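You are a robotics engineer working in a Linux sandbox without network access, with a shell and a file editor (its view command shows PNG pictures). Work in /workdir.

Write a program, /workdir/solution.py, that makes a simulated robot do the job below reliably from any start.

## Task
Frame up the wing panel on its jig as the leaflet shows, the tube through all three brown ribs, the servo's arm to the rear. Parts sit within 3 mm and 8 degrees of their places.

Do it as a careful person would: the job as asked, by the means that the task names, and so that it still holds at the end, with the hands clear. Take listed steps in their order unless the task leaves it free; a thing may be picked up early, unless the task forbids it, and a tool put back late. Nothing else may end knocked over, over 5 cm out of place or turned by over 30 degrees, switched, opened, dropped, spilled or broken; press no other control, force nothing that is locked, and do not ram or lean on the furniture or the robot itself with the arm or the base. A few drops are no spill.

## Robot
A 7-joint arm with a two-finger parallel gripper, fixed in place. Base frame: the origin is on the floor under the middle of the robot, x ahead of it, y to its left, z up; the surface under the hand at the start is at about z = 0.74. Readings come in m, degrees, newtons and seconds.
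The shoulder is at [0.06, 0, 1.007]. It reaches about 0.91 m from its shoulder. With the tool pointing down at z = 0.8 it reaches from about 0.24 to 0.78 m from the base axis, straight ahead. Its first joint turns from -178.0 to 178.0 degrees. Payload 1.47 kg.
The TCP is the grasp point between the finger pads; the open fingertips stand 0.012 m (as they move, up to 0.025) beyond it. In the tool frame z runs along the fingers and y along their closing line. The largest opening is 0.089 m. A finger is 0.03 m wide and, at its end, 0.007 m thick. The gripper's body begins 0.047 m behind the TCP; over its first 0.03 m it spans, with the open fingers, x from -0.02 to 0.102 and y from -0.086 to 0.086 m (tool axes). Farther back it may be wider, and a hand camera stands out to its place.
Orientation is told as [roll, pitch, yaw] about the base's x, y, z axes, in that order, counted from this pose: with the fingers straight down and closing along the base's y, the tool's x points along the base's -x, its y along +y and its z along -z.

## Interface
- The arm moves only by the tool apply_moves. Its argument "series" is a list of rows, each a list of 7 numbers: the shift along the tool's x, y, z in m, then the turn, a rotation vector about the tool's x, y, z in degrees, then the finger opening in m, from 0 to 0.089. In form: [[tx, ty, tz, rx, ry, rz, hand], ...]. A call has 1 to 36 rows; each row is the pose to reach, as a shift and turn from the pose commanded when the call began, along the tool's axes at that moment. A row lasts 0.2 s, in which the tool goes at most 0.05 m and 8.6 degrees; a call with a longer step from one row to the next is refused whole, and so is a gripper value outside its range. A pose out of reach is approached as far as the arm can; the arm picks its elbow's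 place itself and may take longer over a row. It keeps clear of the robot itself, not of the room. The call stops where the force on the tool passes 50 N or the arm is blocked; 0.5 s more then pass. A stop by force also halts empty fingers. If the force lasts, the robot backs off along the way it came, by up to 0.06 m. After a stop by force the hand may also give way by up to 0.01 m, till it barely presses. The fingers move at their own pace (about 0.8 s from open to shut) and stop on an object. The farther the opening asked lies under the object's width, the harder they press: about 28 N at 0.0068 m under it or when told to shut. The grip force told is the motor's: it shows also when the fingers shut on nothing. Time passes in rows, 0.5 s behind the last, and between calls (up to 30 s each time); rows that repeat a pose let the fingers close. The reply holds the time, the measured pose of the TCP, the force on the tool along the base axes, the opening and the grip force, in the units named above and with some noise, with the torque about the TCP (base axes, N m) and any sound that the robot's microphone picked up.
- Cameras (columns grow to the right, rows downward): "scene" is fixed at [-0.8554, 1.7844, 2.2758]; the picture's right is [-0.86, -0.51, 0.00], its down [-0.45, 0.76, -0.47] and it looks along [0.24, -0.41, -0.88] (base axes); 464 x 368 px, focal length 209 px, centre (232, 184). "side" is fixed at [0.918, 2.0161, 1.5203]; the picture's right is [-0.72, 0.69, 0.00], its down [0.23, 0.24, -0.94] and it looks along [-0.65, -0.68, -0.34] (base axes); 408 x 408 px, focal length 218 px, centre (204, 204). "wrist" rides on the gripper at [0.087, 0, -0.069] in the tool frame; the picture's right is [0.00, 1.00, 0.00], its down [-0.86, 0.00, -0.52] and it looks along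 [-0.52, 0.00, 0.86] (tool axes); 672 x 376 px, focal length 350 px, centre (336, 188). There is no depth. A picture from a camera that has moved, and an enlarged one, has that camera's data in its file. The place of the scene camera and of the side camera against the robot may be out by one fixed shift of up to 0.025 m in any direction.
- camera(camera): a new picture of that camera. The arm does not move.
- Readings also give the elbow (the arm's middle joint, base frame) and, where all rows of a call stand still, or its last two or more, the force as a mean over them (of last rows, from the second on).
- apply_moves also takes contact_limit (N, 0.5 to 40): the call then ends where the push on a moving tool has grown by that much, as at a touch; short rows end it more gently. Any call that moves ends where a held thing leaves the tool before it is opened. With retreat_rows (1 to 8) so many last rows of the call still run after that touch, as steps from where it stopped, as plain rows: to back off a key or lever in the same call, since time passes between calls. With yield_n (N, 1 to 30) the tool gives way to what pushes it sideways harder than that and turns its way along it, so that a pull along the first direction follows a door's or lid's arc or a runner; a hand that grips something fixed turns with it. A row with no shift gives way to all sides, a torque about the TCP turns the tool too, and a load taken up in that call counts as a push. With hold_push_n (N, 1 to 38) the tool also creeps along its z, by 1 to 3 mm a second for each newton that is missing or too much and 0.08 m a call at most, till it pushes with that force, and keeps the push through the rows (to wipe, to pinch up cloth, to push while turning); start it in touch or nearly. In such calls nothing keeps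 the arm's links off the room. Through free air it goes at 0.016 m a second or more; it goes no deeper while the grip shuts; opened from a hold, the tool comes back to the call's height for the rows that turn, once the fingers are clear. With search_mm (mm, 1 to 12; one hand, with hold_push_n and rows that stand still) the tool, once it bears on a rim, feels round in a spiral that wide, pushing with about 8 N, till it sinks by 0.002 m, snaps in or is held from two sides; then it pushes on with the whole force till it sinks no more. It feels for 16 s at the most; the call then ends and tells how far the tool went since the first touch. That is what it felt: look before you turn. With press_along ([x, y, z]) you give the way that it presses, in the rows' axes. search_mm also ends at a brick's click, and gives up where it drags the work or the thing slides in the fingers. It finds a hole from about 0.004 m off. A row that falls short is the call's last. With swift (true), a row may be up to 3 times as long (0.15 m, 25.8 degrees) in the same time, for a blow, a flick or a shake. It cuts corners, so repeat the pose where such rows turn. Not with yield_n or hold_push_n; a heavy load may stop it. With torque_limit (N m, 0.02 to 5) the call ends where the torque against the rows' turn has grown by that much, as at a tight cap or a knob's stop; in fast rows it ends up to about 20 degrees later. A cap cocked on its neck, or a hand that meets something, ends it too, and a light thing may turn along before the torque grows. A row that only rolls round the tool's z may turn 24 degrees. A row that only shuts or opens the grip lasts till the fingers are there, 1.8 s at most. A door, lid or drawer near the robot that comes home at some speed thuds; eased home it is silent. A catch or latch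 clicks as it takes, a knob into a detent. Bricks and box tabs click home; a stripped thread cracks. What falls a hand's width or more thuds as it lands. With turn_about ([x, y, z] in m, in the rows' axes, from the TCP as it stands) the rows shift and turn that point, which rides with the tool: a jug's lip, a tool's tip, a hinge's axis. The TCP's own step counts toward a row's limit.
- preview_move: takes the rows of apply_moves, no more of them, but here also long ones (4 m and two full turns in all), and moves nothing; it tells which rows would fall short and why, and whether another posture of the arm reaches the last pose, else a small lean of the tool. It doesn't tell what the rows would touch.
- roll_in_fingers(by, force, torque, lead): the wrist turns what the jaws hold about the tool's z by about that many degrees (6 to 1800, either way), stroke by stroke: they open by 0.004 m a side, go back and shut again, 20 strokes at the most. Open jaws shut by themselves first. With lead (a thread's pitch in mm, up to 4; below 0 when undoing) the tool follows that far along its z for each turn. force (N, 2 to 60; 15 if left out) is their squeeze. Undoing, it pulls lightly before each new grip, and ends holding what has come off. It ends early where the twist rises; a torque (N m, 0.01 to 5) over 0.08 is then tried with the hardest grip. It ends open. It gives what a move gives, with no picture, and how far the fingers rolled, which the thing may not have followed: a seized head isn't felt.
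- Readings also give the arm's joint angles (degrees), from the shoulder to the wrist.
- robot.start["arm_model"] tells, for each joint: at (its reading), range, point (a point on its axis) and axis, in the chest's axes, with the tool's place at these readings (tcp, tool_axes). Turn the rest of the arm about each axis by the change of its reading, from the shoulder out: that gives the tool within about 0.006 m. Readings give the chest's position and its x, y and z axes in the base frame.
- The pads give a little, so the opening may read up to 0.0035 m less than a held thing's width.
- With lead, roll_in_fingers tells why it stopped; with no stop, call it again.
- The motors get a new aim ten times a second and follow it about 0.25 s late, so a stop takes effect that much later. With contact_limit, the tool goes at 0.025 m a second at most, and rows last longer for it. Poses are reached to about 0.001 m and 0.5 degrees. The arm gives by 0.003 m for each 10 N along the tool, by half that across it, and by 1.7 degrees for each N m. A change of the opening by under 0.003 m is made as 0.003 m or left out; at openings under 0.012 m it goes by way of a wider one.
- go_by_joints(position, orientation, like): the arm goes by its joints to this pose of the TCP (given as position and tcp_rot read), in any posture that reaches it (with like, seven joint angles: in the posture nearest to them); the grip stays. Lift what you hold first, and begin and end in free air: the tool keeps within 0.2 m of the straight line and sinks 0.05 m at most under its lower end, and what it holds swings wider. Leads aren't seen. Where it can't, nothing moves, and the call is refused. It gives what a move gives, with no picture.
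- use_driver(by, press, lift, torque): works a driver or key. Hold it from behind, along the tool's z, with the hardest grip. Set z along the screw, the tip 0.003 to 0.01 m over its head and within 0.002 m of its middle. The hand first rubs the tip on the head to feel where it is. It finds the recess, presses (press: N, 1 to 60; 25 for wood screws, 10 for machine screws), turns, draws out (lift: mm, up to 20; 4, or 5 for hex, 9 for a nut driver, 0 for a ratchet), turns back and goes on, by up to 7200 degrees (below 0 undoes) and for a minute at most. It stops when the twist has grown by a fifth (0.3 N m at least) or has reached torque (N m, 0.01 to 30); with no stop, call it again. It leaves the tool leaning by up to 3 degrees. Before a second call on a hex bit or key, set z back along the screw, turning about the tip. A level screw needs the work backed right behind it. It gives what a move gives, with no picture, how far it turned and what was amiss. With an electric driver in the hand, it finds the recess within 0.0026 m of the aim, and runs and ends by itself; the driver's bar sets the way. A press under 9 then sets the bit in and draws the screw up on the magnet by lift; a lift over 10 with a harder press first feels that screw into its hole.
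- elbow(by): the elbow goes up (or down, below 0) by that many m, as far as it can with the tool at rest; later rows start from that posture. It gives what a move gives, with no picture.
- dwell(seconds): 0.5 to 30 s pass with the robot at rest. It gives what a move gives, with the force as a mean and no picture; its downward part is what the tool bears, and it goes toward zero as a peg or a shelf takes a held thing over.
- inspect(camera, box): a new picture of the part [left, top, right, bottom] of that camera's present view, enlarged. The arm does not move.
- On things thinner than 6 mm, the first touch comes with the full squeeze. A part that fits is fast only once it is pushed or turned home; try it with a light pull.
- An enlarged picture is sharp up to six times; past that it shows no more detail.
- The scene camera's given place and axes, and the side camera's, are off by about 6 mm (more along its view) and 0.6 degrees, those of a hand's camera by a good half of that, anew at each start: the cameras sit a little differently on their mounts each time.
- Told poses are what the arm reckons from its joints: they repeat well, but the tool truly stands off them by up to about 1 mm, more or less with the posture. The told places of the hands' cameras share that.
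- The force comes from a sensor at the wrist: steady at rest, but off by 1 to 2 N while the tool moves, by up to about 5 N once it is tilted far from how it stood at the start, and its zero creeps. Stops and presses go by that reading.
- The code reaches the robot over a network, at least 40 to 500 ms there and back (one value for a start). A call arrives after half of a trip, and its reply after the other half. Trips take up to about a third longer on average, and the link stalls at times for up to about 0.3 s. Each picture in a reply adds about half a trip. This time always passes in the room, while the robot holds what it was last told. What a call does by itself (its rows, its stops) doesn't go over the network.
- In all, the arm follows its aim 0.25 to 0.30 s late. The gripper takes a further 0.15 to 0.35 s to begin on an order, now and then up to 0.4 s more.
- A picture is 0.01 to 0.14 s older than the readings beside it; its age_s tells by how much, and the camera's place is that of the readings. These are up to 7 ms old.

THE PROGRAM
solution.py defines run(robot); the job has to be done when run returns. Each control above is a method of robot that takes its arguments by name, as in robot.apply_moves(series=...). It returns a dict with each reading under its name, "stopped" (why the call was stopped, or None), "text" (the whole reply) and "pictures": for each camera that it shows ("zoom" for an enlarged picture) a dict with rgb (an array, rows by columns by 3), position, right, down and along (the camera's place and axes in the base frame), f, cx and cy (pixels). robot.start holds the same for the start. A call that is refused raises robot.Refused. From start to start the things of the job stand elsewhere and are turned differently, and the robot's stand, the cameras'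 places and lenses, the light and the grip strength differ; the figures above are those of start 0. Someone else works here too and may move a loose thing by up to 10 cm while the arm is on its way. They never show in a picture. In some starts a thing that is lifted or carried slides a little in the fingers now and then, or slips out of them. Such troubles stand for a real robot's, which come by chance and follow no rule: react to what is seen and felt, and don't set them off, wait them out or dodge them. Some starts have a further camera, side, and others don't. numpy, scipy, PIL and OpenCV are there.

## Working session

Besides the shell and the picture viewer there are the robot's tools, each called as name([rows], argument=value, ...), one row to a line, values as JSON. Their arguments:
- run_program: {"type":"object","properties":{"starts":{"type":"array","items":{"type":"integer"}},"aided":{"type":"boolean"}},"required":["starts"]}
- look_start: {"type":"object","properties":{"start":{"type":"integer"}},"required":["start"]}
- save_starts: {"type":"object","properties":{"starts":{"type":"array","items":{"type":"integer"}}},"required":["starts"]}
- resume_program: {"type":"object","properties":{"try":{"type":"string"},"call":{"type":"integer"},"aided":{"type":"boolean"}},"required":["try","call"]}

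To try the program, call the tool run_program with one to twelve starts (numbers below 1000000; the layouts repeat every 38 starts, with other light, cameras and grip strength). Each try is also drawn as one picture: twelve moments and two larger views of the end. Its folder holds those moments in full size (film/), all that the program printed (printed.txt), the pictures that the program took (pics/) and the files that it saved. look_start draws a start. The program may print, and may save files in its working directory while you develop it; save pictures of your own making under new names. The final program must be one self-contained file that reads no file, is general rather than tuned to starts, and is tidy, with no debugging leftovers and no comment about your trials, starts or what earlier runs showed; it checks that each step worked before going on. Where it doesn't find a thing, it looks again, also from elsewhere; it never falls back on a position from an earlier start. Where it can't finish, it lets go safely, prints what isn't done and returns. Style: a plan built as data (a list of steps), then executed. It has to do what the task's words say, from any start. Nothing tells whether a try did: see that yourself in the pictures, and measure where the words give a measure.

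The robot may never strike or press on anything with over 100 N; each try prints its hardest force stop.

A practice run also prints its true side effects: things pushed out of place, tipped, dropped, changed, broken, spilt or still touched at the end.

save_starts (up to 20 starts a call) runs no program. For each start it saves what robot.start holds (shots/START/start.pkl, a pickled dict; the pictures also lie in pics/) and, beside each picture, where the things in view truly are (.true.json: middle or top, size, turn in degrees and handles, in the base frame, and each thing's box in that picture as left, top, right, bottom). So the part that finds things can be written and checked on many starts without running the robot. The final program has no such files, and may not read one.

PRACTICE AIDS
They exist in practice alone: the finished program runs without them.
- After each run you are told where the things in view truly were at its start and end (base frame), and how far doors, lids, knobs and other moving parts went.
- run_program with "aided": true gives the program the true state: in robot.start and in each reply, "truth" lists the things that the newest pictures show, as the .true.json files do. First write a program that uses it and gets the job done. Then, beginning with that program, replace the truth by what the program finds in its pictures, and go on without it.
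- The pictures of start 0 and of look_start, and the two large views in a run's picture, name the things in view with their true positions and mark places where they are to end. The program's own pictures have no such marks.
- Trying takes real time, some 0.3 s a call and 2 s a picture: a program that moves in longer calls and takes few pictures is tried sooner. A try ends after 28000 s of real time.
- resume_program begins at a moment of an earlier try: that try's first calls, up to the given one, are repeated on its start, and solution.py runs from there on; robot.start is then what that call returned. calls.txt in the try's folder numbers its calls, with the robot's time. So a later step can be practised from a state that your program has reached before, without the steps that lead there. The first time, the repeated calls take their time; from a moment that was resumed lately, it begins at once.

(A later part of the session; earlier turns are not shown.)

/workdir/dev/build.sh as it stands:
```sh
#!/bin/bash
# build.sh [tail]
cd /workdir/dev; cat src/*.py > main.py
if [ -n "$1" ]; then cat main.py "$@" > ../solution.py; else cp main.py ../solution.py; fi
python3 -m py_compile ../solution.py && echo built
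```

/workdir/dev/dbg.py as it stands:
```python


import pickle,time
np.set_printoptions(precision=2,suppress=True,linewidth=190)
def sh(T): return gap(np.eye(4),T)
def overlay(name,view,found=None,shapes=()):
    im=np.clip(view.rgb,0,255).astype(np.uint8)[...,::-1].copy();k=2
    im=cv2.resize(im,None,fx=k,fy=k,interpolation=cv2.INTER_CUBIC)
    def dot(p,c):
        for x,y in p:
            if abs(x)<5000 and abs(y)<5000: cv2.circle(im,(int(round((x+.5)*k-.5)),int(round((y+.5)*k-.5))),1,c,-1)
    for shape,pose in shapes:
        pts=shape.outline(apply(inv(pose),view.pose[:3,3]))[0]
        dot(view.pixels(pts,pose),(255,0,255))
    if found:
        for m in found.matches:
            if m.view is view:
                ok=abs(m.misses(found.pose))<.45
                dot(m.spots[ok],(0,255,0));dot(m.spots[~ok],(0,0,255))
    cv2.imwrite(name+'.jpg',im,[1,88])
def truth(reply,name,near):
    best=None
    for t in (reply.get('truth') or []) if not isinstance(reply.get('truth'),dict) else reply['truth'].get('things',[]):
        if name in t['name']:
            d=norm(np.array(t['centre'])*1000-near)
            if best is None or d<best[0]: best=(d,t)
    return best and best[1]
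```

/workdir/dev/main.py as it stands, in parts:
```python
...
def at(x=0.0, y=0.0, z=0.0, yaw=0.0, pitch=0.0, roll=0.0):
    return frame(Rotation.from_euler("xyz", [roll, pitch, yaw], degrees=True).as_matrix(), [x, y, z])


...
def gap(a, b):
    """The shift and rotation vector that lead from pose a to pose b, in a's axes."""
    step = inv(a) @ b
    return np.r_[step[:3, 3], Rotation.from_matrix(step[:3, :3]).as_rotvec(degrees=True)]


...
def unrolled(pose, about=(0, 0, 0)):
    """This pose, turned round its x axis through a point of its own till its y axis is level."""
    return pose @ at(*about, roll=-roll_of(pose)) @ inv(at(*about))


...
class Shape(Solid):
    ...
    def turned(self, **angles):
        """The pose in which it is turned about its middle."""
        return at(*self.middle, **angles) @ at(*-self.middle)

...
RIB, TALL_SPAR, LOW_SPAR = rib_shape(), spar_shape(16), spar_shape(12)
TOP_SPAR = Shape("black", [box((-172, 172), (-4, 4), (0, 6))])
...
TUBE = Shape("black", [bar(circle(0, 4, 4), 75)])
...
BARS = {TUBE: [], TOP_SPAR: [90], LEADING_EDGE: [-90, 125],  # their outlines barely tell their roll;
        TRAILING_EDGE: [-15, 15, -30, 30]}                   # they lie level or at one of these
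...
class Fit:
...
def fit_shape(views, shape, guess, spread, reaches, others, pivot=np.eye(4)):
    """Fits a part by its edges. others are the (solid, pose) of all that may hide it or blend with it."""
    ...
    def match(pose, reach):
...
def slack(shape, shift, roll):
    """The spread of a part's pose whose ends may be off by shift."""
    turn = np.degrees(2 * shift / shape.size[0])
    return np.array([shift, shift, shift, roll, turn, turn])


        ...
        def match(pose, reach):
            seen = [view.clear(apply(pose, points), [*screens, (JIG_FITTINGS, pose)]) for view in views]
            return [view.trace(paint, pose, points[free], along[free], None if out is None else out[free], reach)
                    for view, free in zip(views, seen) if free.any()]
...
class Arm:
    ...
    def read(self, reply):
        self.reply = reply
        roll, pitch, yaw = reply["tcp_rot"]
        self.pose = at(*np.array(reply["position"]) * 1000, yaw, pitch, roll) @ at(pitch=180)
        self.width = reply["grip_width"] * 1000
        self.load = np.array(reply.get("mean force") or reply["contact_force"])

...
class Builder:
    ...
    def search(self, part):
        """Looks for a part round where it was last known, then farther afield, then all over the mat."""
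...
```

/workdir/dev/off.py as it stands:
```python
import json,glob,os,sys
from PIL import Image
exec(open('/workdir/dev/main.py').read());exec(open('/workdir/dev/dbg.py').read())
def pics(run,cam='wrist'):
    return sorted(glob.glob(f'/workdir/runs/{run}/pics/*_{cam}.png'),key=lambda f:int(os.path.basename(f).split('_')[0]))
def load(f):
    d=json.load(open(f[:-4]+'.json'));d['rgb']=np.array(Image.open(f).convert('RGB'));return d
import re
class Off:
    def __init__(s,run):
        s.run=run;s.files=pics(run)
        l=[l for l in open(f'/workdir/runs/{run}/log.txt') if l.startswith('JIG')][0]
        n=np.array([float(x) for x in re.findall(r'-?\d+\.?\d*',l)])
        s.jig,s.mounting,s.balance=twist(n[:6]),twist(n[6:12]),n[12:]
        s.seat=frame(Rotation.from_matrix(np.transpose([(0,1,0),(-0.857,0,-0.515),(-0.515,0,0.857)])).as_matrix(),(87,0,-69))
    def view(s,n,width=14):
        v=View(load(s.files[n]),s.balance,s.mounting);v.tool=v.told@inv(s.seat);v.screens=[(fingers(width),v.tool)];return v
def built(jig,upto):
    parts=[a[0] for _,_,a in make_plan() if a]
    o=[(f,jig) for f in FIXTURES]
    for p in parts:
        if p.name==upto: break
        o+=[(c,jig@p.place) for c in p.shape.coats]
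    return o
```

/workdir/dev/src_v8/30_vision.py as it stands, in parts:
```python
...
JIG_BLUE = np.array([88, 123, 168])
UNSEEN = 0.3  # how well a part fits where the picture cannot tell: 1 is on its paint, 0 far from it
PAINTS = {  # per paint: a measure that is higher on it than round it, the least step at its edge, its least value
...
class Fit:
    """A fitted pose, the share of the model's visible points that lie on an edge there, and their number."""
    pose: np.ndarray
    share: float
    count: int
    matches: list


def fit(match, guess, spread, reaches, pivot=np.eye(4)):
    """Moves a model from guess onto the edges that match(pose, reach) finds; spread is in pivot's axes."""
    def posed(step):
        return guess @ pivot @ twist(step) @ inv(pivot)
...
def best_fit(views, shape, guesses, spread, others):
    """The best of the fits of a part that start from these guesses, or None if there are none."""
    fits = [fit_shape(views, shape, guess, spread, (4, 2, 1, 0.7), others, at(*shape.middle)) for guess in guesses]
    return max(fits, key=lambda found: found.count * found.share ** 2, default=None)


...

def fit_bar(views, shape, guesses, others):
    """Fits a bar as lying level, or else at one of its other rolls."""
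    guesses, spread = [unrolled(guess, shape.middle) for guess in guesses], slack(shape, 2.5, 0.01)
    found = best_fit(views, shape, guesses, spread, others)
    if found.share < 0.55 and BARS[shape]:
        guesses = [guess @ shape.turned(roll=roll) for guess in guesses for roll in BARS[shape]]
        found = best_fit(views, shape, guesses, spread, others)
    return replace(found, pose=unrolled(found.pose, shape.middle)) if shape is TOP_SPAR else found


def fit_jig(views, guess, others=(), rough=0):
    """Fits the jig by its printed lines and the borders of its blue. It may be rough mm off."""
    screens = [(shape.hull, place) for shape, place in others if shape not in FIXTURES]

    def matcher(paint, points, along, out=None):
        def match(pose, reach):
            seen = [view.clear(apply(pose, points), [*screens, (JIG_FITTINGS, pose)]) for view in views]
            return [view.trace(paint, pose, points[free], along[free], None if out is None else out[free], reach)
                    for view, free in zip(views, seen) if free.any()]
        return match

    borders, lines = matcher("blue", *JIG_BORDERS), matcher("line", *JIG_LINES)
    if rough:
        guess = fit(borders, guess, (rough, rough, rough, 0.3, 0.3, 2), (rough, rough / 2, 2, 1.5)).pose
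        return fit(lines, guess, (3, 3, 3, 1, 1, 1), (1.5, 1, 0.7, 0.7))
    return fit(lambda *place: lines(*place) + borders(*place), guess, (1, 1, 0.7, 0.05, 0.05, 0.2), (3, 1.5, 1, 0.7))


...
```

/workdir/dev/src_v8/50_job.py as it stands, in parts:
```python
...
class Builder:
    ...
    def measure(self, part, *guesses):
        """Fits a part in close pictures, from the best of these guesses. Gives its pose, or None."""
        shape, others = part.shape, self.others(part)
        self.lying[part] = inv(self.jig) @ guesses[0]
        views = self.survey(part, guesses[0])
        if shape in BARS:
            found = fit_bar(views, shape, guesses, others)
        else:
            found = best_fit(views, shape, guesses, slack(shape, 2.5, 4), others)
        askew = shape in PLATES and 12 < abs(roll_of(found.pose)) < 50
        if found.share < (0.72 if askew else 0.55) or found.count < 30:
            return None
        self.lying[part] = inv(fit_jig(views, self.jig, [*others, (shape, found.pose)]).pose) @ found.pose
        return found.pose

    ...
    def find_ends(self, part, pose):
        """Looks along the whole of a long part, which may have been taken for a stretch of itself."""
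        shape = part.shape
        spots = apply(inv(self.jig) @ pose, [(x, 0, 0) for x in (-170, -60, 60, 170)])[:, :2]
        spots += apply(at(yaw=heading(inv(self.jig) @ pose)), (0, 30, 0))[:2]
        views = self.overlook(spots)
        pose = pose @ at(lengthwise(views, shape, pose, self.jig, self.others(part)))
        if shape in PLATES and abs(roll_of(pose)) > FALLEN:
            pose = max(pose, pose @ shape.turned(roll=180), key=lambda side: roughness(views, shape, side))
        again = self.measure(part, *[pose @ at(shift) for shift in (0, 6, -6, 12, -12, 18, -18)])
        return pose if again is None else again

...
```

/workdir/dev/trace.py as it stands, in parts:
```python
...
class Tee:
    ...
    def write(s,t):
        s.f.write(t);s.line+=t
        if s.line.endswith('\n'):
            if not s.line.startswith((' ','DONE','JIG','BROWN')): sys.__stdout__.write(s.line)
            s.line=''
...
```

```bash
cd /workdir/dev; cat > h6.py <<'E'
exec(open('/workdir/dev/off.py').read())
def P(x,y,z,r,p,w): return at(x,y,z,w,p,r)
o=Off('046_start370');oth=built(o.jig,'pale rib at 40 mm')
for n,pose in ((73,P(-96.99,375.3,-12.94,1,1.9,.12)),(77,P(-4,40,0,0,0,0)),(80,P(-3.31,40.3,5.95,-.25,3.17,.07)),(95,P(-3.4,39.61,5.44,-.69,4.31,0))):
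    views=[o.view(k,10) for k in (n-1,n)]
    for sx in (0,-6,6,-12,12,-18,18):
        g=o.jig@pose@at(sx)
        f=fit_shape(views,RIB,g,slack(RIB,2.5,4),(4,2,1,.7),oth,at(*RIB.middle))
        print(n,sx,'%.2f'%f.share,f.count,sh(inv(o.jig)@f.pose))
        if sx==0 and n in(73,77):
            for i,v in enumerate(views): overlay(f'/tmp/r{n}_{i}',v,f,[(RIB,f.pose)])
ims=[cv2.imread(f'/tmp/r{n}_{i}.jpg') for n in (73,77) for i in range(2)]
cv2.imwrite('/tmp/te.png',cv2.resize(np.vstack([np.hstack(ims[:2]),np.hstack(ims[2:])]),None,fx=.7,fy=.7,interpolation=cv2.INTER_AREA))
E
python3 h6.py; cd ../runs; grep -h -B1 "AT .* rib" 04[0136]_start*/log.txt | grep "fit\[measure" | awk '{print int($3*20)/20}' | sort | uniq -c;  awk '/DONE pale rib at 0 mm/{f=1} f' 046_start370/log.txt | grep -v "^    " | cut -c1-140 | tail -22
```

```text
73 0 0.68 96 [-98.83 375.13 -13.32  -0.05   1.66   0.01]
73 -6 0.81 129 [-107.52  375.14  -12.26    0.01   -0.11   -0.01]
73 6 0.69 94 [-93.39 375.09 -14.16  -0.15   3.07   0.01]
73 -12 0.94 145 [-108.79  375.16  -12.18    0.06   -0.23   -0.02]
73 12 0.62 87 [-88.44 375.09 -15.19  -0.18   4.4    0.02]
73 -18 0.81 121 [-111.54  375.17  -11.85    0.07   -0.67   -0.04]
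73 18 0.55 76 [-84.77 375.03 -15.95  -0.38   5.31  -0.03]
77 0 0.72 108 [-3.65 39.87  6.05 -0.23  3.1   0.08]
77 -6 0.96 134 [-13.49  39.88   7.36  -0.1    1.51   0.06]
77 6 0.53 80 [ 0.62 39.93  5.07 -0.01  4.28  0.12]
77 -12 0.96 134 [-13.5   39.88   7.36  -0.1    1.51   0.06]
77 12 0.54 83 [ 5.2  39.88  4.19 -0.17  6.42  0.16]
77 -18 0.75 95 [-17.47  39.91   7.79  -0.06   0.49  -0.  ]
77 18 0.56 84 [ 6.83 39.87  3.95 -0.23  6.58  0.13]
80 0 0.75 111 [-3.66 39.66  5.89 -0.84  3.36 -0.18]
80 -6 0.78 109 [-9.77 39.89  6.9  -0.04  2.08  0.01]
80 6 0.59 90 [ 0.57 39.45  4.9  -1.35  4.58 -0.13]
80 -12 0.98 133 [-13.71  39.92   7.34   0.08   1.53  -0.  ]
80 12 0.62 93 [ 5.26 39.61  3.99 -0.81  5.98  0.19]
80 -18 0.81 104 [-16.23  39.89   7.71  -0.03   1.15  -0.01]
80 18 0.58 85 [ 7.84 39.5   3.33 -1.11  7.18  0.04]
95 0 0.52 76 [-3.27 40.45  5.44  0.03  4.55  0.35]
95 -6 0.75 103 [-12.71  40.35   7.07  -0.07   2.14   0.36]
95 6 0.49 73 [ 0.84 40.52  4.45  0.18  6.65  0.35]
95 -12 0.96 125 [-17.62  40.3    7.69  -0.05   1.6    0.38]
95 12 0.53 75 [ 3.7  40.42  3.86 -0.15  6.99  0.36]
95 -18 0.97 126 [-17.63  40.3    7.68  -0.05   1.57   0.38]
95 18 0.52 74 [ 4.67 40.39  3.57 -0.24  7.2   0.33]
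      3 0.6
      2 0.65
      4 0.7
      2 0.75
     25 0.8
     89 0.85
    215 0.9
    471 0.95
     60 1
   fit[take] n90 0.71 66 [ 0.28 -0.23 -0.01  0.   -0.01  0.26] 
   SINK 6.6
   RUB caught
   fit[measure] n92 0.61 89 [ 0.49 -0.42  5.2  -1.31  4.01 -0.29] 
   AT pale rib at 40 mm t 1006 err 5.6 [-3.4  39.61  5.44 -0.69  4.31 -0.03] [ 0.6  -0.39  5.44 -0.69  4.31 -0.  ]
   GRASP [3. 0. 8.] yaw 0 (0, 14)
   fit[take] n93 0.72 66 [ 0.14 -0.33 -0.   -0.   -0.    0.23] 
   SINK 7.5
   RUB caught
   fit[measure] n95 0.51 75 [ 0.31  0.79  5.47 -0.79  4.8  -0.46] 
   fit[search] 0.43 167 [-30.33  40.19   9.28  -0.46  -1.02   0.42]
   fit[search] 0.42 162 [-28.65  40.31   9.02  -0.09  -0.65   0.46]
   fit[search] 0.41 162 [-31.35  40.21   9.34  -0.36  -1.26   0.44]
   fit[search] 0.46 175 [-28.04  40.23   8.92  -0.47  -0.62   0.36]
   fit[search] 0.45 174 [-28.16  40.27   8.93  -0.33  -0.63   0.38]
   fit[search] 0.40 161 [-30.9   40.25   9.32  -0.2   -1.17   0.46]
   fit[search] 0.42 181 [-35.67  43.04   0.49  19.52  -5.21  -1.95]
   fit[search] 0.41 155 [ -5.22  36.21  17.23 -39.27   5.17   1.85]
   fit[measure] n101 0.60 92 [-1.03 -0.25  0.47 -0.33  0.09 -0.05] 
   AT pale rib at 40 mm t 1097 err 27.0 [-29.03  39.62   9.83  -0.75  -0.44   0.07] 
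Could not put in the pale rib at 40 mm: it does not sit in its place.
Not done: put in the pale rib at 40 mm; put in the brown rib at 80 mm; put in the brown rib at 120 mm; put in the brown rib at 160 mm; put i
```

View /tmp/te.png

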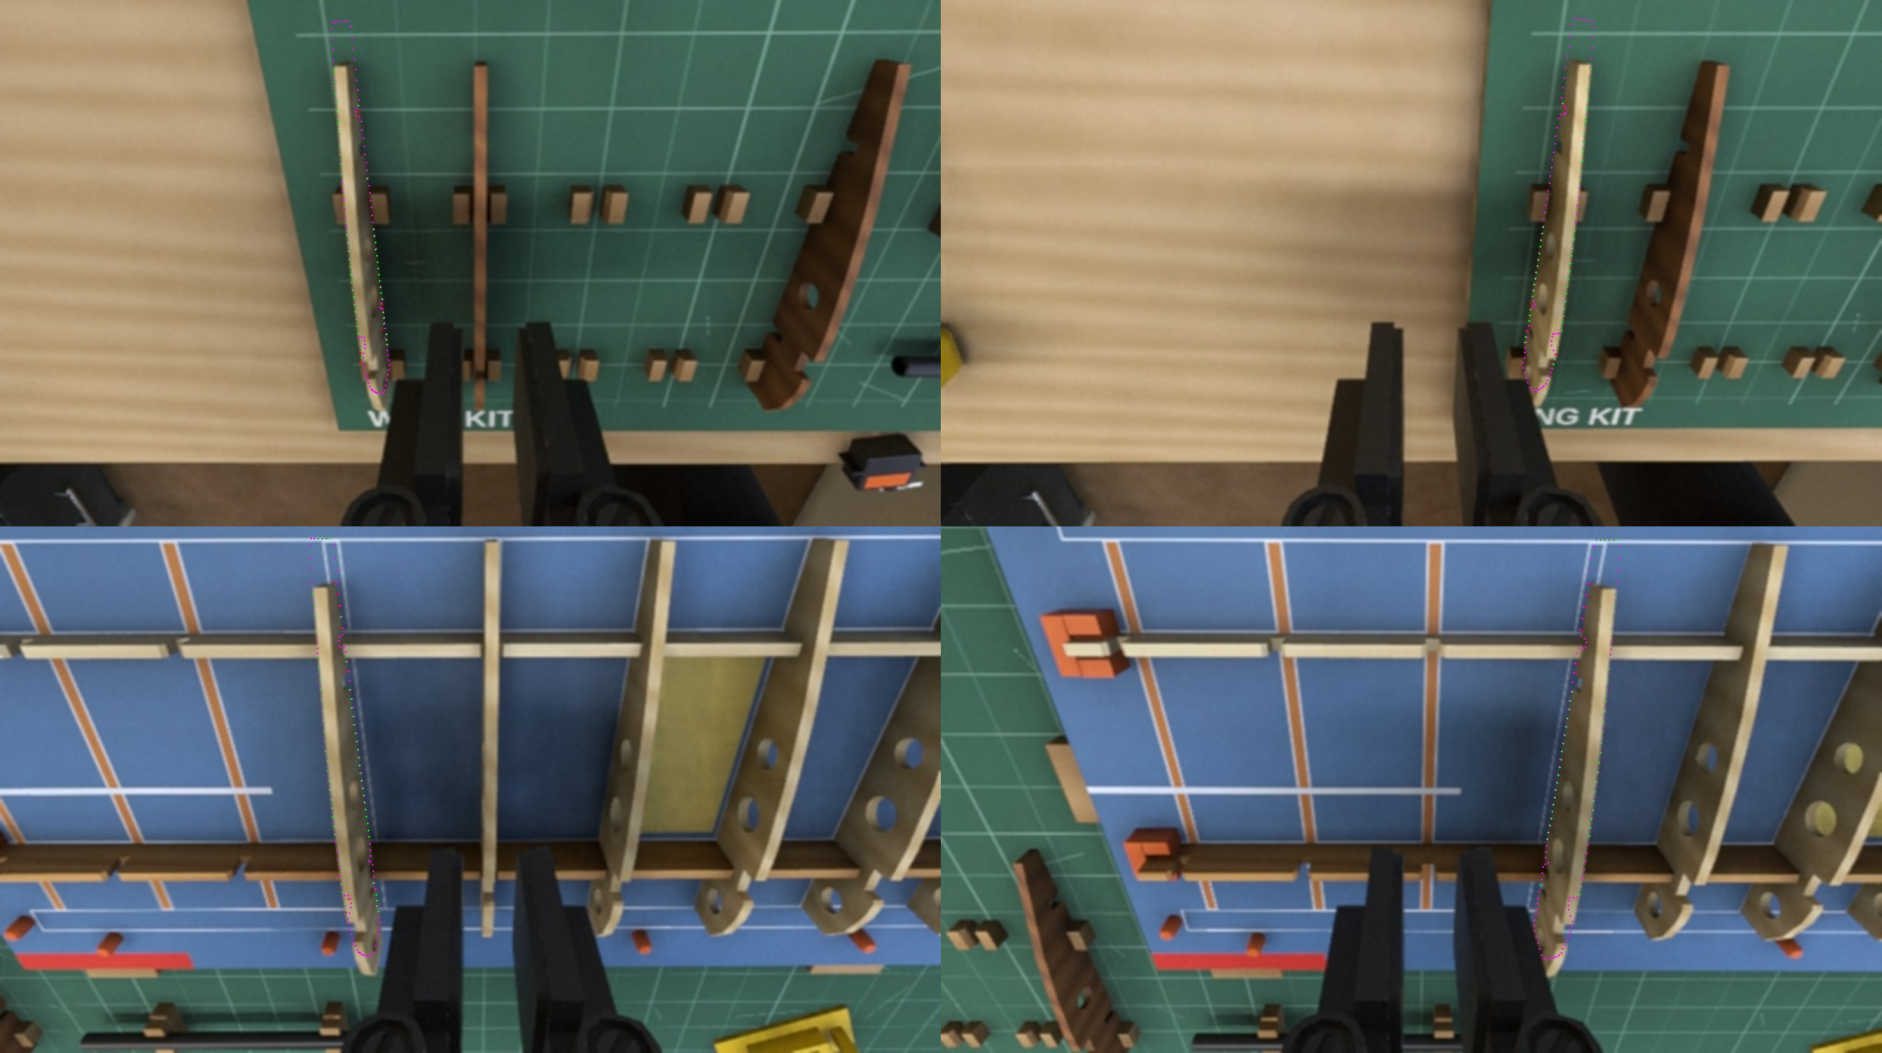

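```bash
cd /workdir/dev; cat > h7.py <<'E'
exec(open('/workdir/dev/off.py').read())
import multiprocessing as mp
def P(x,y,z,r,p,w): return at(x,y,z,w,p,r)
def job(run):
    o=Off(run);L=open(f'/workdir/runs/{run}/log.txt').read().split('\n');out=[]
    for a,l in zip(L,L[1:]):
        m=re.match(r'   AT (tube|\w+ rib at \S+ mm) t \d+ err (\S+) \[([^\]]*)\]',l)
        k=re.search(r'n(\d+) (\S+) (\d+)',a)
        if not m or not k: continue
        name=m[1];n=int(k[1]);pose=P(*map(float,m[3].split()))
        if name!='tube' and float(k[2])>.87: continue
        shape=TUBE if name=='tube' else RIB
        oth=built(o.jig,name)
        views=[o.view(i,15 if name=='tube' else 10) for i in range(n-(2 if name=='tube' else 1),n+1)]
        sp=slack(shape,2.5,.01 if name=='tube' else 4)
        fs=[fit_shape(views,shape,o.jig@pose@at(s),sp,(4,2,1,.7),oth,at(*shape.middle)) for s in (0,6,-6,12,-12,18,-18)]
        sc=[f.count*f.share**2 for f in fs];b=int(np.argmax(sc))
        out.append(f"{run} {name} err {m[2]} sh {k[2]} best {b} dx {gap(fs[0].pose,fs[b].pose)[0]:.1f} | "+' '.join(f"{s:.0f}({gap(fs[0].pose,f.pose)[0]:.0f})" for s,f in zip(sc,fs)))
    return out
runs=[os.path.basename(d) for d in sorted(glob.glob('/workdir/runs/04[36]_start*'))]
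with mp.Pool(min(8,os.cpu_count())) as p:
    for r in p.imap(job,runs): print('\n'.join(r))
E
nproc; time python3 h7.py > /tmp/h7.txt; grep tube /tmp/h7.txt | cut -c10-150 | head -60; grep rib /tmp/h7.txt | cut -c10-150 | head -50
```

```text
2
353 tube err 139.3 sh 0.76 best 0 dx -0.0 | 122(-0) 115(0) 122(-0) 82(8) 71(-12) 79(13) 63(-19)
353 tube err 0.9 sh 0.69 best 1 dx 1.1 | 78(-0) 98(1) 79(-0) 58(10) 58(-10) 59(15) 55(-18)
354 tube err 139.5 sh 0.97 best 2 dx -0.0 | 235(0) 235(0) 239(-0) 153(7) 136(-10) 150(13) 126(-17)
354 tube err 1.0 sh 0.84 best 0 dx 0.0 | 142(0) 140(0) 140(-0) 96(8) 64(-11) 93(13) 67(-18)
355 tube err 139.4 sh 0.85 best 0 dx 0.0 | 157(0) 153(0) 153(0) 105(9) 99(-12) 103(16) 85(-16)
355 tube err 2.1 sh 0.80 best 1 dx 0.0 | 115(0) 121(0) 117(-0) 68(8) 63(-10) 65(16) 62(-17)
356 tube err 139.5 sh 0.74 best 0 dx -0.0 | 106(-0) 103(0) 106(-0) 80(8) 65(-11) 77(13) 60(-16)
356 tube err 0.9 sh 0.72 best 1 dx 0.8 | 83(0) 89(1) 79(-0) 48(8) 45(-11) 53(15) 46(-18)
357 tube err 139.4 sh 0.90 best 1 dx 0.0 | 194(0) 196(0) 194(-0) 119(7) 113(-11) 131(13) 101(-16)
357 tube err 1.1 sh 0.83 best 0 dx -0.0 | 134(-0) 128(-0) 127(-0) 75(8) 69(-10) 80(14) 86(-18)
358 tube err 139.8 sh 0.79 best 2 dx -0.0 | 134(0) 135(0) 137(-0) 96(7) 80(-11) 85(13) 72(-16)
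358 tube err 0.9 sh 0.68 best 0 dx 0.0 | 72(0) 71(0) 40(-2) 37(8) 33(-11) 38(14) 35(-18)
359 tube err 140.0 sh 0.88 best 1 dx 0.0 | 173(0) 175(0) 175(-0) 111(8) 98(-12) 104(13) 85(-17)
359 tube err 1.6 sh 0.72 best 0 dx -0.0 | 90(-0) 89(1) 55(-5) 58(8) 50(-12) 55(14) 63(-19)
360 tube err 139.4 sh 0.92 best 2 dx -0.0 | 196(0) 196(0) 199(-0) 128(7) 108(-11) 106(13) 102(-17)
360 tube err 1.0 sh 0.76 best 1 dx 0.7 | 98(0) 107(1) 80(-1) 51(9) 58(-11) 57(14) 66(-18)
361 tube err 139.9 sh 0.93 best 0 dx 0.0 | 211(0) 211(0) 209(-0) 128(7) 116(-12) 114(14) 107(-16)
361 tube err 139.6 sh 0.93 best 0 dx 0.0 | 208(0) 208(0) 169(-1) 141(5) 112(-13) 126(12) 105(-19)
361 tube err 0.8 sh 0.83 best 0 dx 0.0 | 129(0) 129(0) 94(-1) 74(6) 67(-11) 72(13) 72(-19)
362 tube err 139.0 sh 0.82 best 0 dx 0.0 | 133(0) 129(0) 106(-4) 104(10) 86(-12) 106(14) 82(-18)
362 tube err 1.6 sh 0.74 best 0 dx 0.0 | 91(0) 89(0) 91(-0) 56(10) 51(-9) 44(15) 44(-17)
363 tube err 139.4 sh 0.96 best 1 dx 0.0 | 223(0) 227(0) 221(-0) 146(7) 124(-13) 147(13) 120(-18)
363 tube err 1.3 sh 0.87 best 1 dx -0.0 | 159(0) 166(-0) 148(0) 81(8) 85(-11) 83(14) 94(-18)
364 tube err 139.5 sh 0.88 best 2 dx -0.0 | 180(0) 178(0) 181(-0) 114(8) 105(-11) 100(13) 94(-16)
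364 tube err 1.3 sh 0.82 best 1 dx 0.0 | 120(0) 121(0) 73(-4) 73(8) 94(-10) 89(13) 73(-19)
365 tube err 139.7 sh 0.87 best 0 dx 0.0 | 175(0) 175(0) 173(-0) 126(7) 115(-10) 110(13) 95(-18)
365 tube err 1.3 sh 0.67 best 0 dx 0.0 | 75(0) 74(1) 52(-6) 51(8) 56(-10) 46(13) 43(-19)
366 tube err 139.2 sh 0.79 best 0 dx -0.0 | 132(-0) 130(0) 128(-0) 81(10) 66(-12) 90(16) 59(-18)
366 tube err 1.5 sh 0.83 best 2 dx 0.0 | 134(-0) 137(-0) 142(0) 67(8) 62(-11) 53(15) 53(-18)
367 tube err 139.1 sh 0.87 best 2 dx -0.0 | 172(0) 173(1) 174(-0) 102(8) 88(-12) 104(14) 86(-16)
367 tube err 1.5 sh 0.80 best 1 dx 0.0 | 118(-0) 121(0) 120(-0) 67(8) 69(-10) 68(15) 69(-18)
368 tube err 139.4 sh 0.84 best 1 dx 0.0 | 150(0) 153(0) 142(-0) 105(7) 91(-12) 114(13) 83(-16)
368 tube err 1.5 sh 0.78 best 1 dx 0.0 | 107(0) 108(0) 74(-4) 71(8) 68(-10) 66(13) 63(-18)
369 tube err 139.4 sh 0.72 best 1 dx 0.0 | 98(0) 100(0) 97(-0) 72(8) 55(-11) 66(13) 47(-17)
369 tube err 139.9 sh 0.73 best 1 dx 0.0 | 99(0) 101(0) 63(-6) 67(7) 58(-12) 62(12) 52(-19)
369 tube err 2.9 sh 0.67 best 0 dx 0.0 | 71(0) 67(0) 36(-6) 38(8) 32(-13) 39(14) 34(-18)
369 tube err 1.0 sh 0.68 best 0 dx 0.0 | 78(0) 77(0) 78(-0) 40(9) 39(-8) 40(14) 35(-18)
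371 tube err 139.4 sh 0.84 best 1 dx 0.0 | 159(0) 162(0) 159(-0) 90(9) 84(-12) 93(16) 83(-17)
371 tube err 1.5 sh 0.70 best 2 dx -0.0 | 82(-0) 82(0) 85(-0) 50(8) 46(-8) 47(15) 45(-18)
372 tube err 139.4 sh 0.86 best 0 dx 0.0 | 168(0) 167(0) 146(-0) 108(7) 98(-12) 108(14) 96(-18)
372 tube err 1.6 sh 0.85 best 1 dx 0.0 | 144(0) 146(0) 96(-4) 93(8) 83(-10) 90(14) 93(-18)
373 tube err 139.4 sh 0.93 best 0 dx 0.0 | 215(0) 215(0) 152(-1) 136(7) 122(-12) 133(13) 106(-18)
373 tube err 1.3 sh 0.76 best 0 dx 0.0 | 103(0) 101(0) 61(-2) 59(7) 48(-10) 47(14) 48(-18)
374 tube err 139.3 sh 0.80 best 1 dx 0.0 | 136(0) 141(0) 134(-0) 84(9) 78(-11) 93(15) 77(-17)
374 tube err 1.2 sh 0.82 best 0 dx 0.0 | 125(0) 91(2) 125(-0) 72(9) 56(-10) 79(16) 64(-17)
375 tube err 140.1 sh 0.83 best 1 dx 0.0 | 150(-0) 154(0) 94(-4) 89(9) 80(-14) 95(13) 87(-17)
375 tube err 1.6 sh 0.73 best 1 dx 0.0 | 89(0) 94(0) 87(-0) 62(8) 49(-9) 54(15) 43(-18)
376 tube err 139.2 sh 0.93 best 0 dx -0.0 | 217(-0) 217(0) 215(-0) 126(8) 112(-11) 112(14) 109(-16)
376 tube err 1.4 sh 0.89 best 0 dx 0.0 | 171(0) 166(0) 171(-0) 94(9) 92(-10) 91(15) 90(-18)
353 pale rib at 0 mm err 0.7 sh 0.86 best 0 dx 0.0 | 107(0) 100(1) 106(-0) 41(5) 14(-7) 28(14) 17(-10)
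353 pale rib at 40 mm err 0.3 sh 0.84 best 0 dx -0.0 | 101(-0) 88(1) 101(-0) 41(7) 29(-5) 29(13) 13(-9)
356 pale rib at -120 mm err 0.7 sh 0.87 best 1 dx 1.2 | 99(0) 107(1) 102(-0) 70(8) 37(-6) 56(13) 14(-11)
356 pale rib at -80 mm err 0.6 sh 0.82 best 1 dx 0.9 | 65(0) 68(1) 64(-0) 32(8) 27(-11) 25(14) 18(-17)
356 pale rib at -40 mm err 1.0 sh 0.82 best 0 dx 0.0 | 74(0) 59(2) 54(-1) 28(7) 23(-9) 25(13) 18(-14)
357 pale rib at -40 mm err 0.8 sh 0.86 best 0 dx 0.0 | 101(0) 84(1) 96(-0) 52(5) 23(-12) 22(13) 24(-13)
358 pale rib at -160 mm err 0.6 sh 0.86 best 0 dx -0.0 | 85(-0) 46(3) 81(-0) 35(7) 23(-5) 48(14) 14(-12)
358 pale rib at -120 mm err 0.8 sh 0.84 best 0 dx -0.0 | 108(-0) 68(2) 97(-0) 31(8) 52(-6) 33(14) 24(-10)
358 pale rib at -80 mm err 0.3 sh 0.77 best 0 dx 0.0 | 64(0) 52(2) 62(0) 33(8) 20(-12) 19(15) 15(-15)
358 pale rib at -40 mm err 382.2 sh 0.86 best 0 dx 0.0 | 105(0) 89(2) 39(-5) 46(8) 31(-9) 36(16) 32(-13)
358 pale rib at -40 mm err 0.4 sh 0.82 best 2 dx -0.0 | 68(0) 66(2) 69(-0) 36(7) 22(-9) 23(14) 18(-12)
361 pale rib at -40 mm err 0.4 sh 0.86 best 2 dx -0.2 | 95(-0) 105(1) 120(-0) 57(4) 40(-13) 31(13) 32(-16)
363 pale rib at 40 mm err 0.3 sh 0.87 best 0 dx 0.0 | 129(0) 87(2) 128(-0) 86(7) 30(-6) 54(13) 18(-12)
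364 pale rib at -80 mm err 1.2 sh 0.86 best 0 dx -0.0 | 80(-0) 70(2) 80(-0) 24(10) 21(-11) 29(13) 18(-17)
364 pale rib at 0 mm err 1.0 sh 0.82 best 2 dx -0.1 | 115(0) 99(2) 118(-0) 90(8) 61(-6) 49(14) 45(-11)
365 pale rib at -160 mm err 0.4 sh 0.82 best 2 dx -0.0 | 71(0) 39(2) 72(-0) 53(8) 15(-5) 33(14) 17(-14)
365 pale rib at 0 mm err 0.5 sh 0.83 best 0 dx 0.0 | 112(0) 87(2) 105(-0) 74(8) 25(-6) 57(14) 18(-12)
365 pale rib at 40 mm err 0.3 sh 0.85 best 0 dx 0.0 | 91(0) 78(1) 86(-0) 70(7) 41(-1) 52(13) 15(-11)
367 pale rib at -160 mm err 0.8 sh 0.87 best 0 dx 0.0 | 102(0) 85(2) 101(-0) 42(6) 38(-8) 37(12) 24(-12)
368 pale rib at -160 mm err 0.6 sh 0.85 best 0 dx -0.0 | 92(-0) 59(2) 83(-0) 48(7) 11(-11) 36(12) 19(-13)
368 pale rib at 40 mm err 0.9 sh 0.86 best 1 dx 0.8 | 98(0) 99(1) 95(-0) 63(5) 23(-9) 52(13) 21(-12)
369 pale rib at -80 mm err 394.7 sh 0.87 best 0 dx 0.0 | 122(0) 112(1) 113(-0) 33(10) 27(-6) 34(16) 30(-13)
369 pale rib at -80 mm err 0.4 sh 0.73 best 0 dx 0.0 | 63(0) 36(2) 48(-0) 19(7) 16(-10) 24(13) 21(-15)
370 pale rib at 0 mm err 0.8 sh 0.83 best 1 dx 1.5 | 83(-0) 115(2) 83(-0) 66(7) 55(-5) 47(12) 43(-7)
370 pale rib at 40 mm err 348.4 sh 0.67 best 2 dx -7.5 | 55(0) 44(5) 126(-8) 35(12) 126(-8) 26(16) 62(-11)
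370 pale rib at 40 mm err 6.1 sh 0.73 best 2 dx -9.9 | 58(0) 21(4) 123(-10) 22(9) 123(-10) 24(10) 67(-13)
370 pale rib at 40 mm err 6.0 sh 0.74 best 4 dx -10.1 | 62(0) 33(5) 64(-6) 37(9) 127(-10) 31(11) 73(-12)
370 pale rib at 40 mm err 6.4 sh 0.70 best 4 dx -11.1 | 49(0) 21(6) 66(-9) 23(8) 113(-11) 26(12) 69(-12)
370 pale rib at 40 mm err 6.0 sh 0.62 best 4 dx -12.2 | 32(0) 25(4) 67(-9) 28(8) 118(-12) 28(9) 68(-15)
370 pale rib at 40 mm err 5.5 sh 0.65 best 4 dx -12.9 | 39(0) 23(4) 65(-9) 30(8) 119(-13) 30(9) 76(-14)
370 pale rib at 40 mm err 5.6 sh 0.61 best 4 dx -13.6 | 34(0) 24(5) 59(-10) 28(8) 125(-14) 21(12) 125(-14)
370 pale rib at 40 mm err 27.0 sh 0.60 best 3 dx 11.7 | 35(0) 75(9) 35(1) 140(12) 21(-11) 140(12) 23(-12)
371 pale rib at -120 mm err 0.7 sh 0.81 best 0 dx 0.0 | 94(0) 72(1) 86(-0) 86(9) 46(-8) 43(14) 29(-11)
371 pale rib at -80 mm err 0.7 sh 0.87 best 2 dx -0.1 | 90(0) 68(2) 91(-0) 41(7) 35(-13) 32(13) 23(-16)
373 pale rib at -80 mm err 0.6 sh 0.86 best 0 dx -0.0 | 88(-0) 75(1) 87(-0) 50(3) 27(-13) 18(13) 24(-17)
374 pale rib at -160 mm err 0.9 sh 0.82 best 2 dx -0.0 | 80(0) 70(4) 86(-0) 58(9) 53(-2) 48(12) 42(-8)
374 pale rib at -80 mm err 0.3 sh 0.86 best 1 dx 0.7 | 87(0) 93(1) 84(-0) 24(8) 23(-13) 17(14) 21(-17)
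375 pale rib at -40 mm err 0.7 sh 0.82 best 0 dx 0.0 | 85(0) 63(2) 73(-0) 52(6) 22(-12) 31(12) 21(-17)
376 pale rib at -160 mm err 0.5 sh 0.82 best 2 dx -0.0 | 99(0) 55(3) 102(-0) 37(8) 42(-5) 32(14) 13(-14)
real	0m15.347s
user	0m28.373s
sys	0m0.411s
```

```bash
cd /workdir/dev; python3 - <<'E'
def rep(a,b):
    global s
    assert s.count(a)==1,a
    s=s.replace(a,b)
p='src/30_vision.py';s=open(p).read()
a=s.index('def fit_bar(');b=s.index('def fit_jig(')
s=s[:a]+'''def fit_part(views, shape, guesses, others):
    """Fits a part in close views. A rib or tube is also tried slid along itself, and a bar at its other rolls."""
    spread = slack(shape, 2.5, 0.01 if shape in BARS else 4)
    if shape in BARS:
        guesses = [unrolled(guess, shape.middle) for guess in guesses]
    found = best_fit(views, shape, guesses, spread, others)
    if shape in (RIB, TUBE):
        slid = best_fit(views, shape, [found.pose @ at(shift) for shift in SLIDES], spread, others)
        return slid if slid.merit > 1.2 * found.merit else found
    if shape in BARS and found.share < 0.55:
        guesses = [guess @ shape.turned(roll=roll) for guess in guesses for roll in BARS[shape]]
        found = best_fit(views, shape, guesses, spread, others)
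    return replace(found, pose=unrolled(found.pose, shape.middle)) if shape is TOP_SPAR else found


'''+s[b:]
rep('''    count: int
    matches: list
''','''    count: int
    matches: list

    @property
    def merit(self):
        return self.count * self.share ** 2
''')
rep('key=lambda found: found.count * found.share ** 2,','key=lambda found: found.merit,')
rep('''UNSEEN = 0.3 ''','''SLIDES = (0, 6, -6, 12, -12, 18, -18)  # the shifts along itself from which a slender part is fitted
UNSEEN = 0.3 ''')
open(p,'w').write(s)
p='src/50_job.py';s=open(p).read()
rep('''        if shape in BARS:
            found = fit_bar(views, shape, guesses, others)
        else:
            found = best_fit(views, shape, guesses, slack(shape, 2.5, 4), others)
''','''        found = fit_part(views, shape, guesses, others)
''')
rep('for shift in (0, 6, -6, 12, -12, 18, -18)]','for shift in SLIDES]')
open(p,'w').write(s)
E
./build.sh; awk 'length>120' src/*.py; cat > h8.py <<'E'
exec(open('/workdir/dev/off.py').read())
def P(x,y,z,r,p,w): return at(x,y,z,w,p,r)
o=Off('046_start370');oth=built(o.jig,'pale rib at 40 mm')
for n,pose in ((73,P(-96.99,375.3,-12.94,1,1.9,.12)),(77,P(-4,40,0,0,0,0)),(80,P(-3.31,40.3,5.95,-.25,3.17,.07)),(95,P(-3.4,39.61,5.44,-.69,4.31,0)),(101,P(-28.04,40.23,8.92,-.47,-.62,.36))):
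    f=fit_part([o.view(k,10) for k in (n-1,n)],RIB,[o.jig@pose],oth)
    print(n,'%.2f'%f.share,f.count,sh(inv(o.jig)@f.pose))
E
python3 h8.py; cd ../runs; for r in 046_start36[5-9] 046_start37[1-6]; do grep -h "AT trailing\|AT top spar" $r/log.txt | awk '$0!~/err [0-9][0-9][0-9]/' | cut -c1-150; done; grep -A12 "GRASP.*-3.2" 046_start365/log.txt | head -40 | cut -c1-120
```

```text
built
73 0.94 144 [-108.8   375.16  -12.16    0.05   -0.21   -0.02]
77 0.96 134 [-13.49  39.88   7.38  -0.11   1.56   0.07]
80 0.98 133 [-13.71  39.92   7.35   0.07   1.54  -0.  ]
95 0.97 126 [-17.63  40.3    7.68  -0.05   1.57   0.38]
101 0.94 158 [-17.31  40.27   7.6   -0.06   1.63   0.4 ]
   AT trailing edge t 924 err 0.9 [ 70.57   0.29   0.54  -0.05   0.08 -90.05] [-0.29 -0.73  0.54 -0.05  0.08 -0.05]
   AT top spar t 1070 err 1.9 [-36.93  -1.56  19.56  -0.01   0.05 -90.04] [ 1.56 -0.93  0.56 -0.01  0.05 -0.04]
   AT top spar t 1120 err 0.9 [-36.26  -0.36  19.74   0.02   0.12 -90.27] [ 0.36 -0.26  0.74  0.02  0.12 -0.27]
   AT trailing edge t 1221 err 0.5 [ 71.1   -0.19   0.36   0.08   0.08 -90.02] [ 0.19 -0.2   0.36  0.08  0.08 -0.02]
   AT top spar t 1389 err 3.7 [-37.05   3.5   19.51   0.09  -0.03 -90.04] [-3.5  -1.05  0.51  0.09 -0.03 -0.04]
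   AT top spar t 1454 err 1.0 [-36.62  -0.38  19.68   0.12  -0.09 -90.05] [ 0.38 -0.62  0.68  0.12 -0.09 -0.04]
   AT trailing edge t 888 err 0.8 [ 71.68   0.3    0.67  -0.01   0.03 -89.96] [-0.3   0.38  0.67 -0.01  0.03  0.04]
   AT top spar t 1007 err 1.2 [-37.18  -0.15  19.31   0.09   0.21 -90.06] [ 0.15 -1.18  0.31  0.09  0.21 -0.07]
   AT trailing edge t 953 err 0.8 [ 70.89   0.2    0.63   0.08   0.12 -90.09] [-0.2  -0.41  0.63  0.08  0.12 -0.09]
   AT top spar t 1097 err 1.8 [-36.9   -1.33  19.82   0.16  -0.28 -89.98] [ 1.33 -0.9   0.82  0.16 -0.28  0.02]
   AT trailing edge t 1308 err 1.7 [ 70.77  -0.97   1.31   0.12   0.68 -90.36] [ 0.97 -0.53  1.31  0.12  0.68 -0.36]
   AT top spar t 1445 err 1.3 [-37.11  -0.73  18.91   0.25   0.16 -90.02] [ 0.73 -1.11 -0.09  0.25  0.16 -0.02]
   AT trailing edge t 1150 err 0.7 [ 71.45  -0.17   0.68   0.05  -0.01 -89.95] [ 0.17  0.15  0.68  0.05 -0.01  0.05]
   AT top spar t 1289 err 3.0 [-36.96   1.43  21.43   0.03  -0.86 -90.09] [-1.43 -0.96  2.43  0.03 -0.86 -0.09]
   AT top spar t 1349 err 0.9 [-36.84  -0.05  19.29   0.04  -0.05 -90.15] [ 0.05 -0.84  0.29  0.04 -0.05 -0.15]
   AT trailing edge t 904 err 0.4 [ 71.04   0.07   0.23   0.08   0.29 -89.92] [-0.07 -0.26  0.23  0.08  0.29  0.08]
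   AT top spar t 1043 err 2.4 [-37.01   2.18  19.27  -0.04   0.2  -90.  ] [-2.18 -1.01  0.27 -0.04  0.2   0.  ]
   AT top spar t 1092 err 0.7 [-36.57  -0.12  19.31  -0.04  -0.   -89.82] [ 0.12 -0.57  0.31 -0.04 -0.    0.18]
   AT trailing edge t 994 err 1.0 [ 70.88   0.09   0.88  -0.13  -0.19 -90.1 ] [-0.09 -0.42  0.88 -0.13 -0.19 -0.1 ]
   AT top spar t 1130 err 1.6 [-36.05   1.6   19.28  -0.1    0.15 -89.95] [-1.6  -0.05  0.28 -0.1   0.15  0.05]
   AT trailing edge t 894 err 0.8 [ 70.92   0.64   0.27   0.06   0.12 -89.91] [-0.64 -0.38  0.27  0.06  0.12  0.09]
   AT top spar t 1015 err 1.9 [-37.07  -1.45  19.43   0.05   0.14 -90.04] [ 1.45 -1.07  0.43  0.05  0.14 -0.04]
   AT top spar t 1066 err 1.4 [-37.12   0.45  19.71   0.13   0.06 -90.08] [-0.45 -1.12  0.71  0.13  0.06 -0.08]
   AT trailing edge t 928 err 1.1 [ 70.92  -0.29   0.99   0.1    0.79 -90.33] [ 0.29 -0.38  0.99  0.1   0.79 -0.33]
   AT top spar t 1084 err 1.9 [-37.21  -1.29  19.56   0.19   0.3  -90.2 ] [ 1.29 -1.21  0.56  0.19  0.3  -0.2 ]
   AT top spar t 1135 err 0.6 [-36.22  -0.34  19.41   0.12   0.18 -89.77] [ 0.34 -0.22  0.41  0.12  0.18  0.23]
   AT trailing edge t 884 err 0.7 [ 71.57   0.21   0.57  -0.18   0.12 -89.97] [-0.21  0.27  0.57 -0.18  0.12  0.03]
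   AT top spar t 1001 err 1.4 [-37.13  -0.41  19.73  -0.02  -0.05 -90.07] [ 0.41 -1.13  0.73 -0.02 -0.05 -0.07]
   GRASP [-20.    0.   -3.2] yaw 0 (11, 37)
   fit[take] n119 1.00 117 [ 0.    0.06  0.02  0.01  0.   -0.1 ] 
    tips c [ -41.21 -374.62    3.85] F [-0.4 -0.4 -0.1] w 37.2 
    tips c [ -40.3  -373.83   -2.31] F [ 0.  -0.6  0.1] w 37.2 
   fit[sight] n120 0.95 61 [-0.   -0.78 -0.    0.   -0.    0.11] 
   jig[sight] 0.76 38 [ 0.06 -0.   -0.21 -0.01 -0.01 -0.05]
    part c [71.67 -0.05 14.08] F [-0.33  0.33  0.12] w 25.6 
    part c [71.6   0.16 11.76] F [-0.2   0.12  0.18] w 25.6 
    part   [71.6   0.07  9.76] F [-0.04  0.12  0.12] w 25.6 
    part   [70.7  -0.03  7.76] F [-0.54  0.21  0.66] w 25.6 
    part   [71.1  -0.13  7.77] F [-4.05  0.5   4.08] w 25.6 
    part   [71.15  0.01  7.72] F [-3.59  0.62  4.98] w 25.6 
    part   [71.05  0.04  7.8 ] F [-1.56  0.58  5.39] w 25.6 
```

```bash
cd /workdir/dev; rm -rf src_v9; cp -r src src_v9; ./build.sh; cmp main.py ../solution.py && wc -l ../solution.py
```

```text
built
1389 ../solution.py
```

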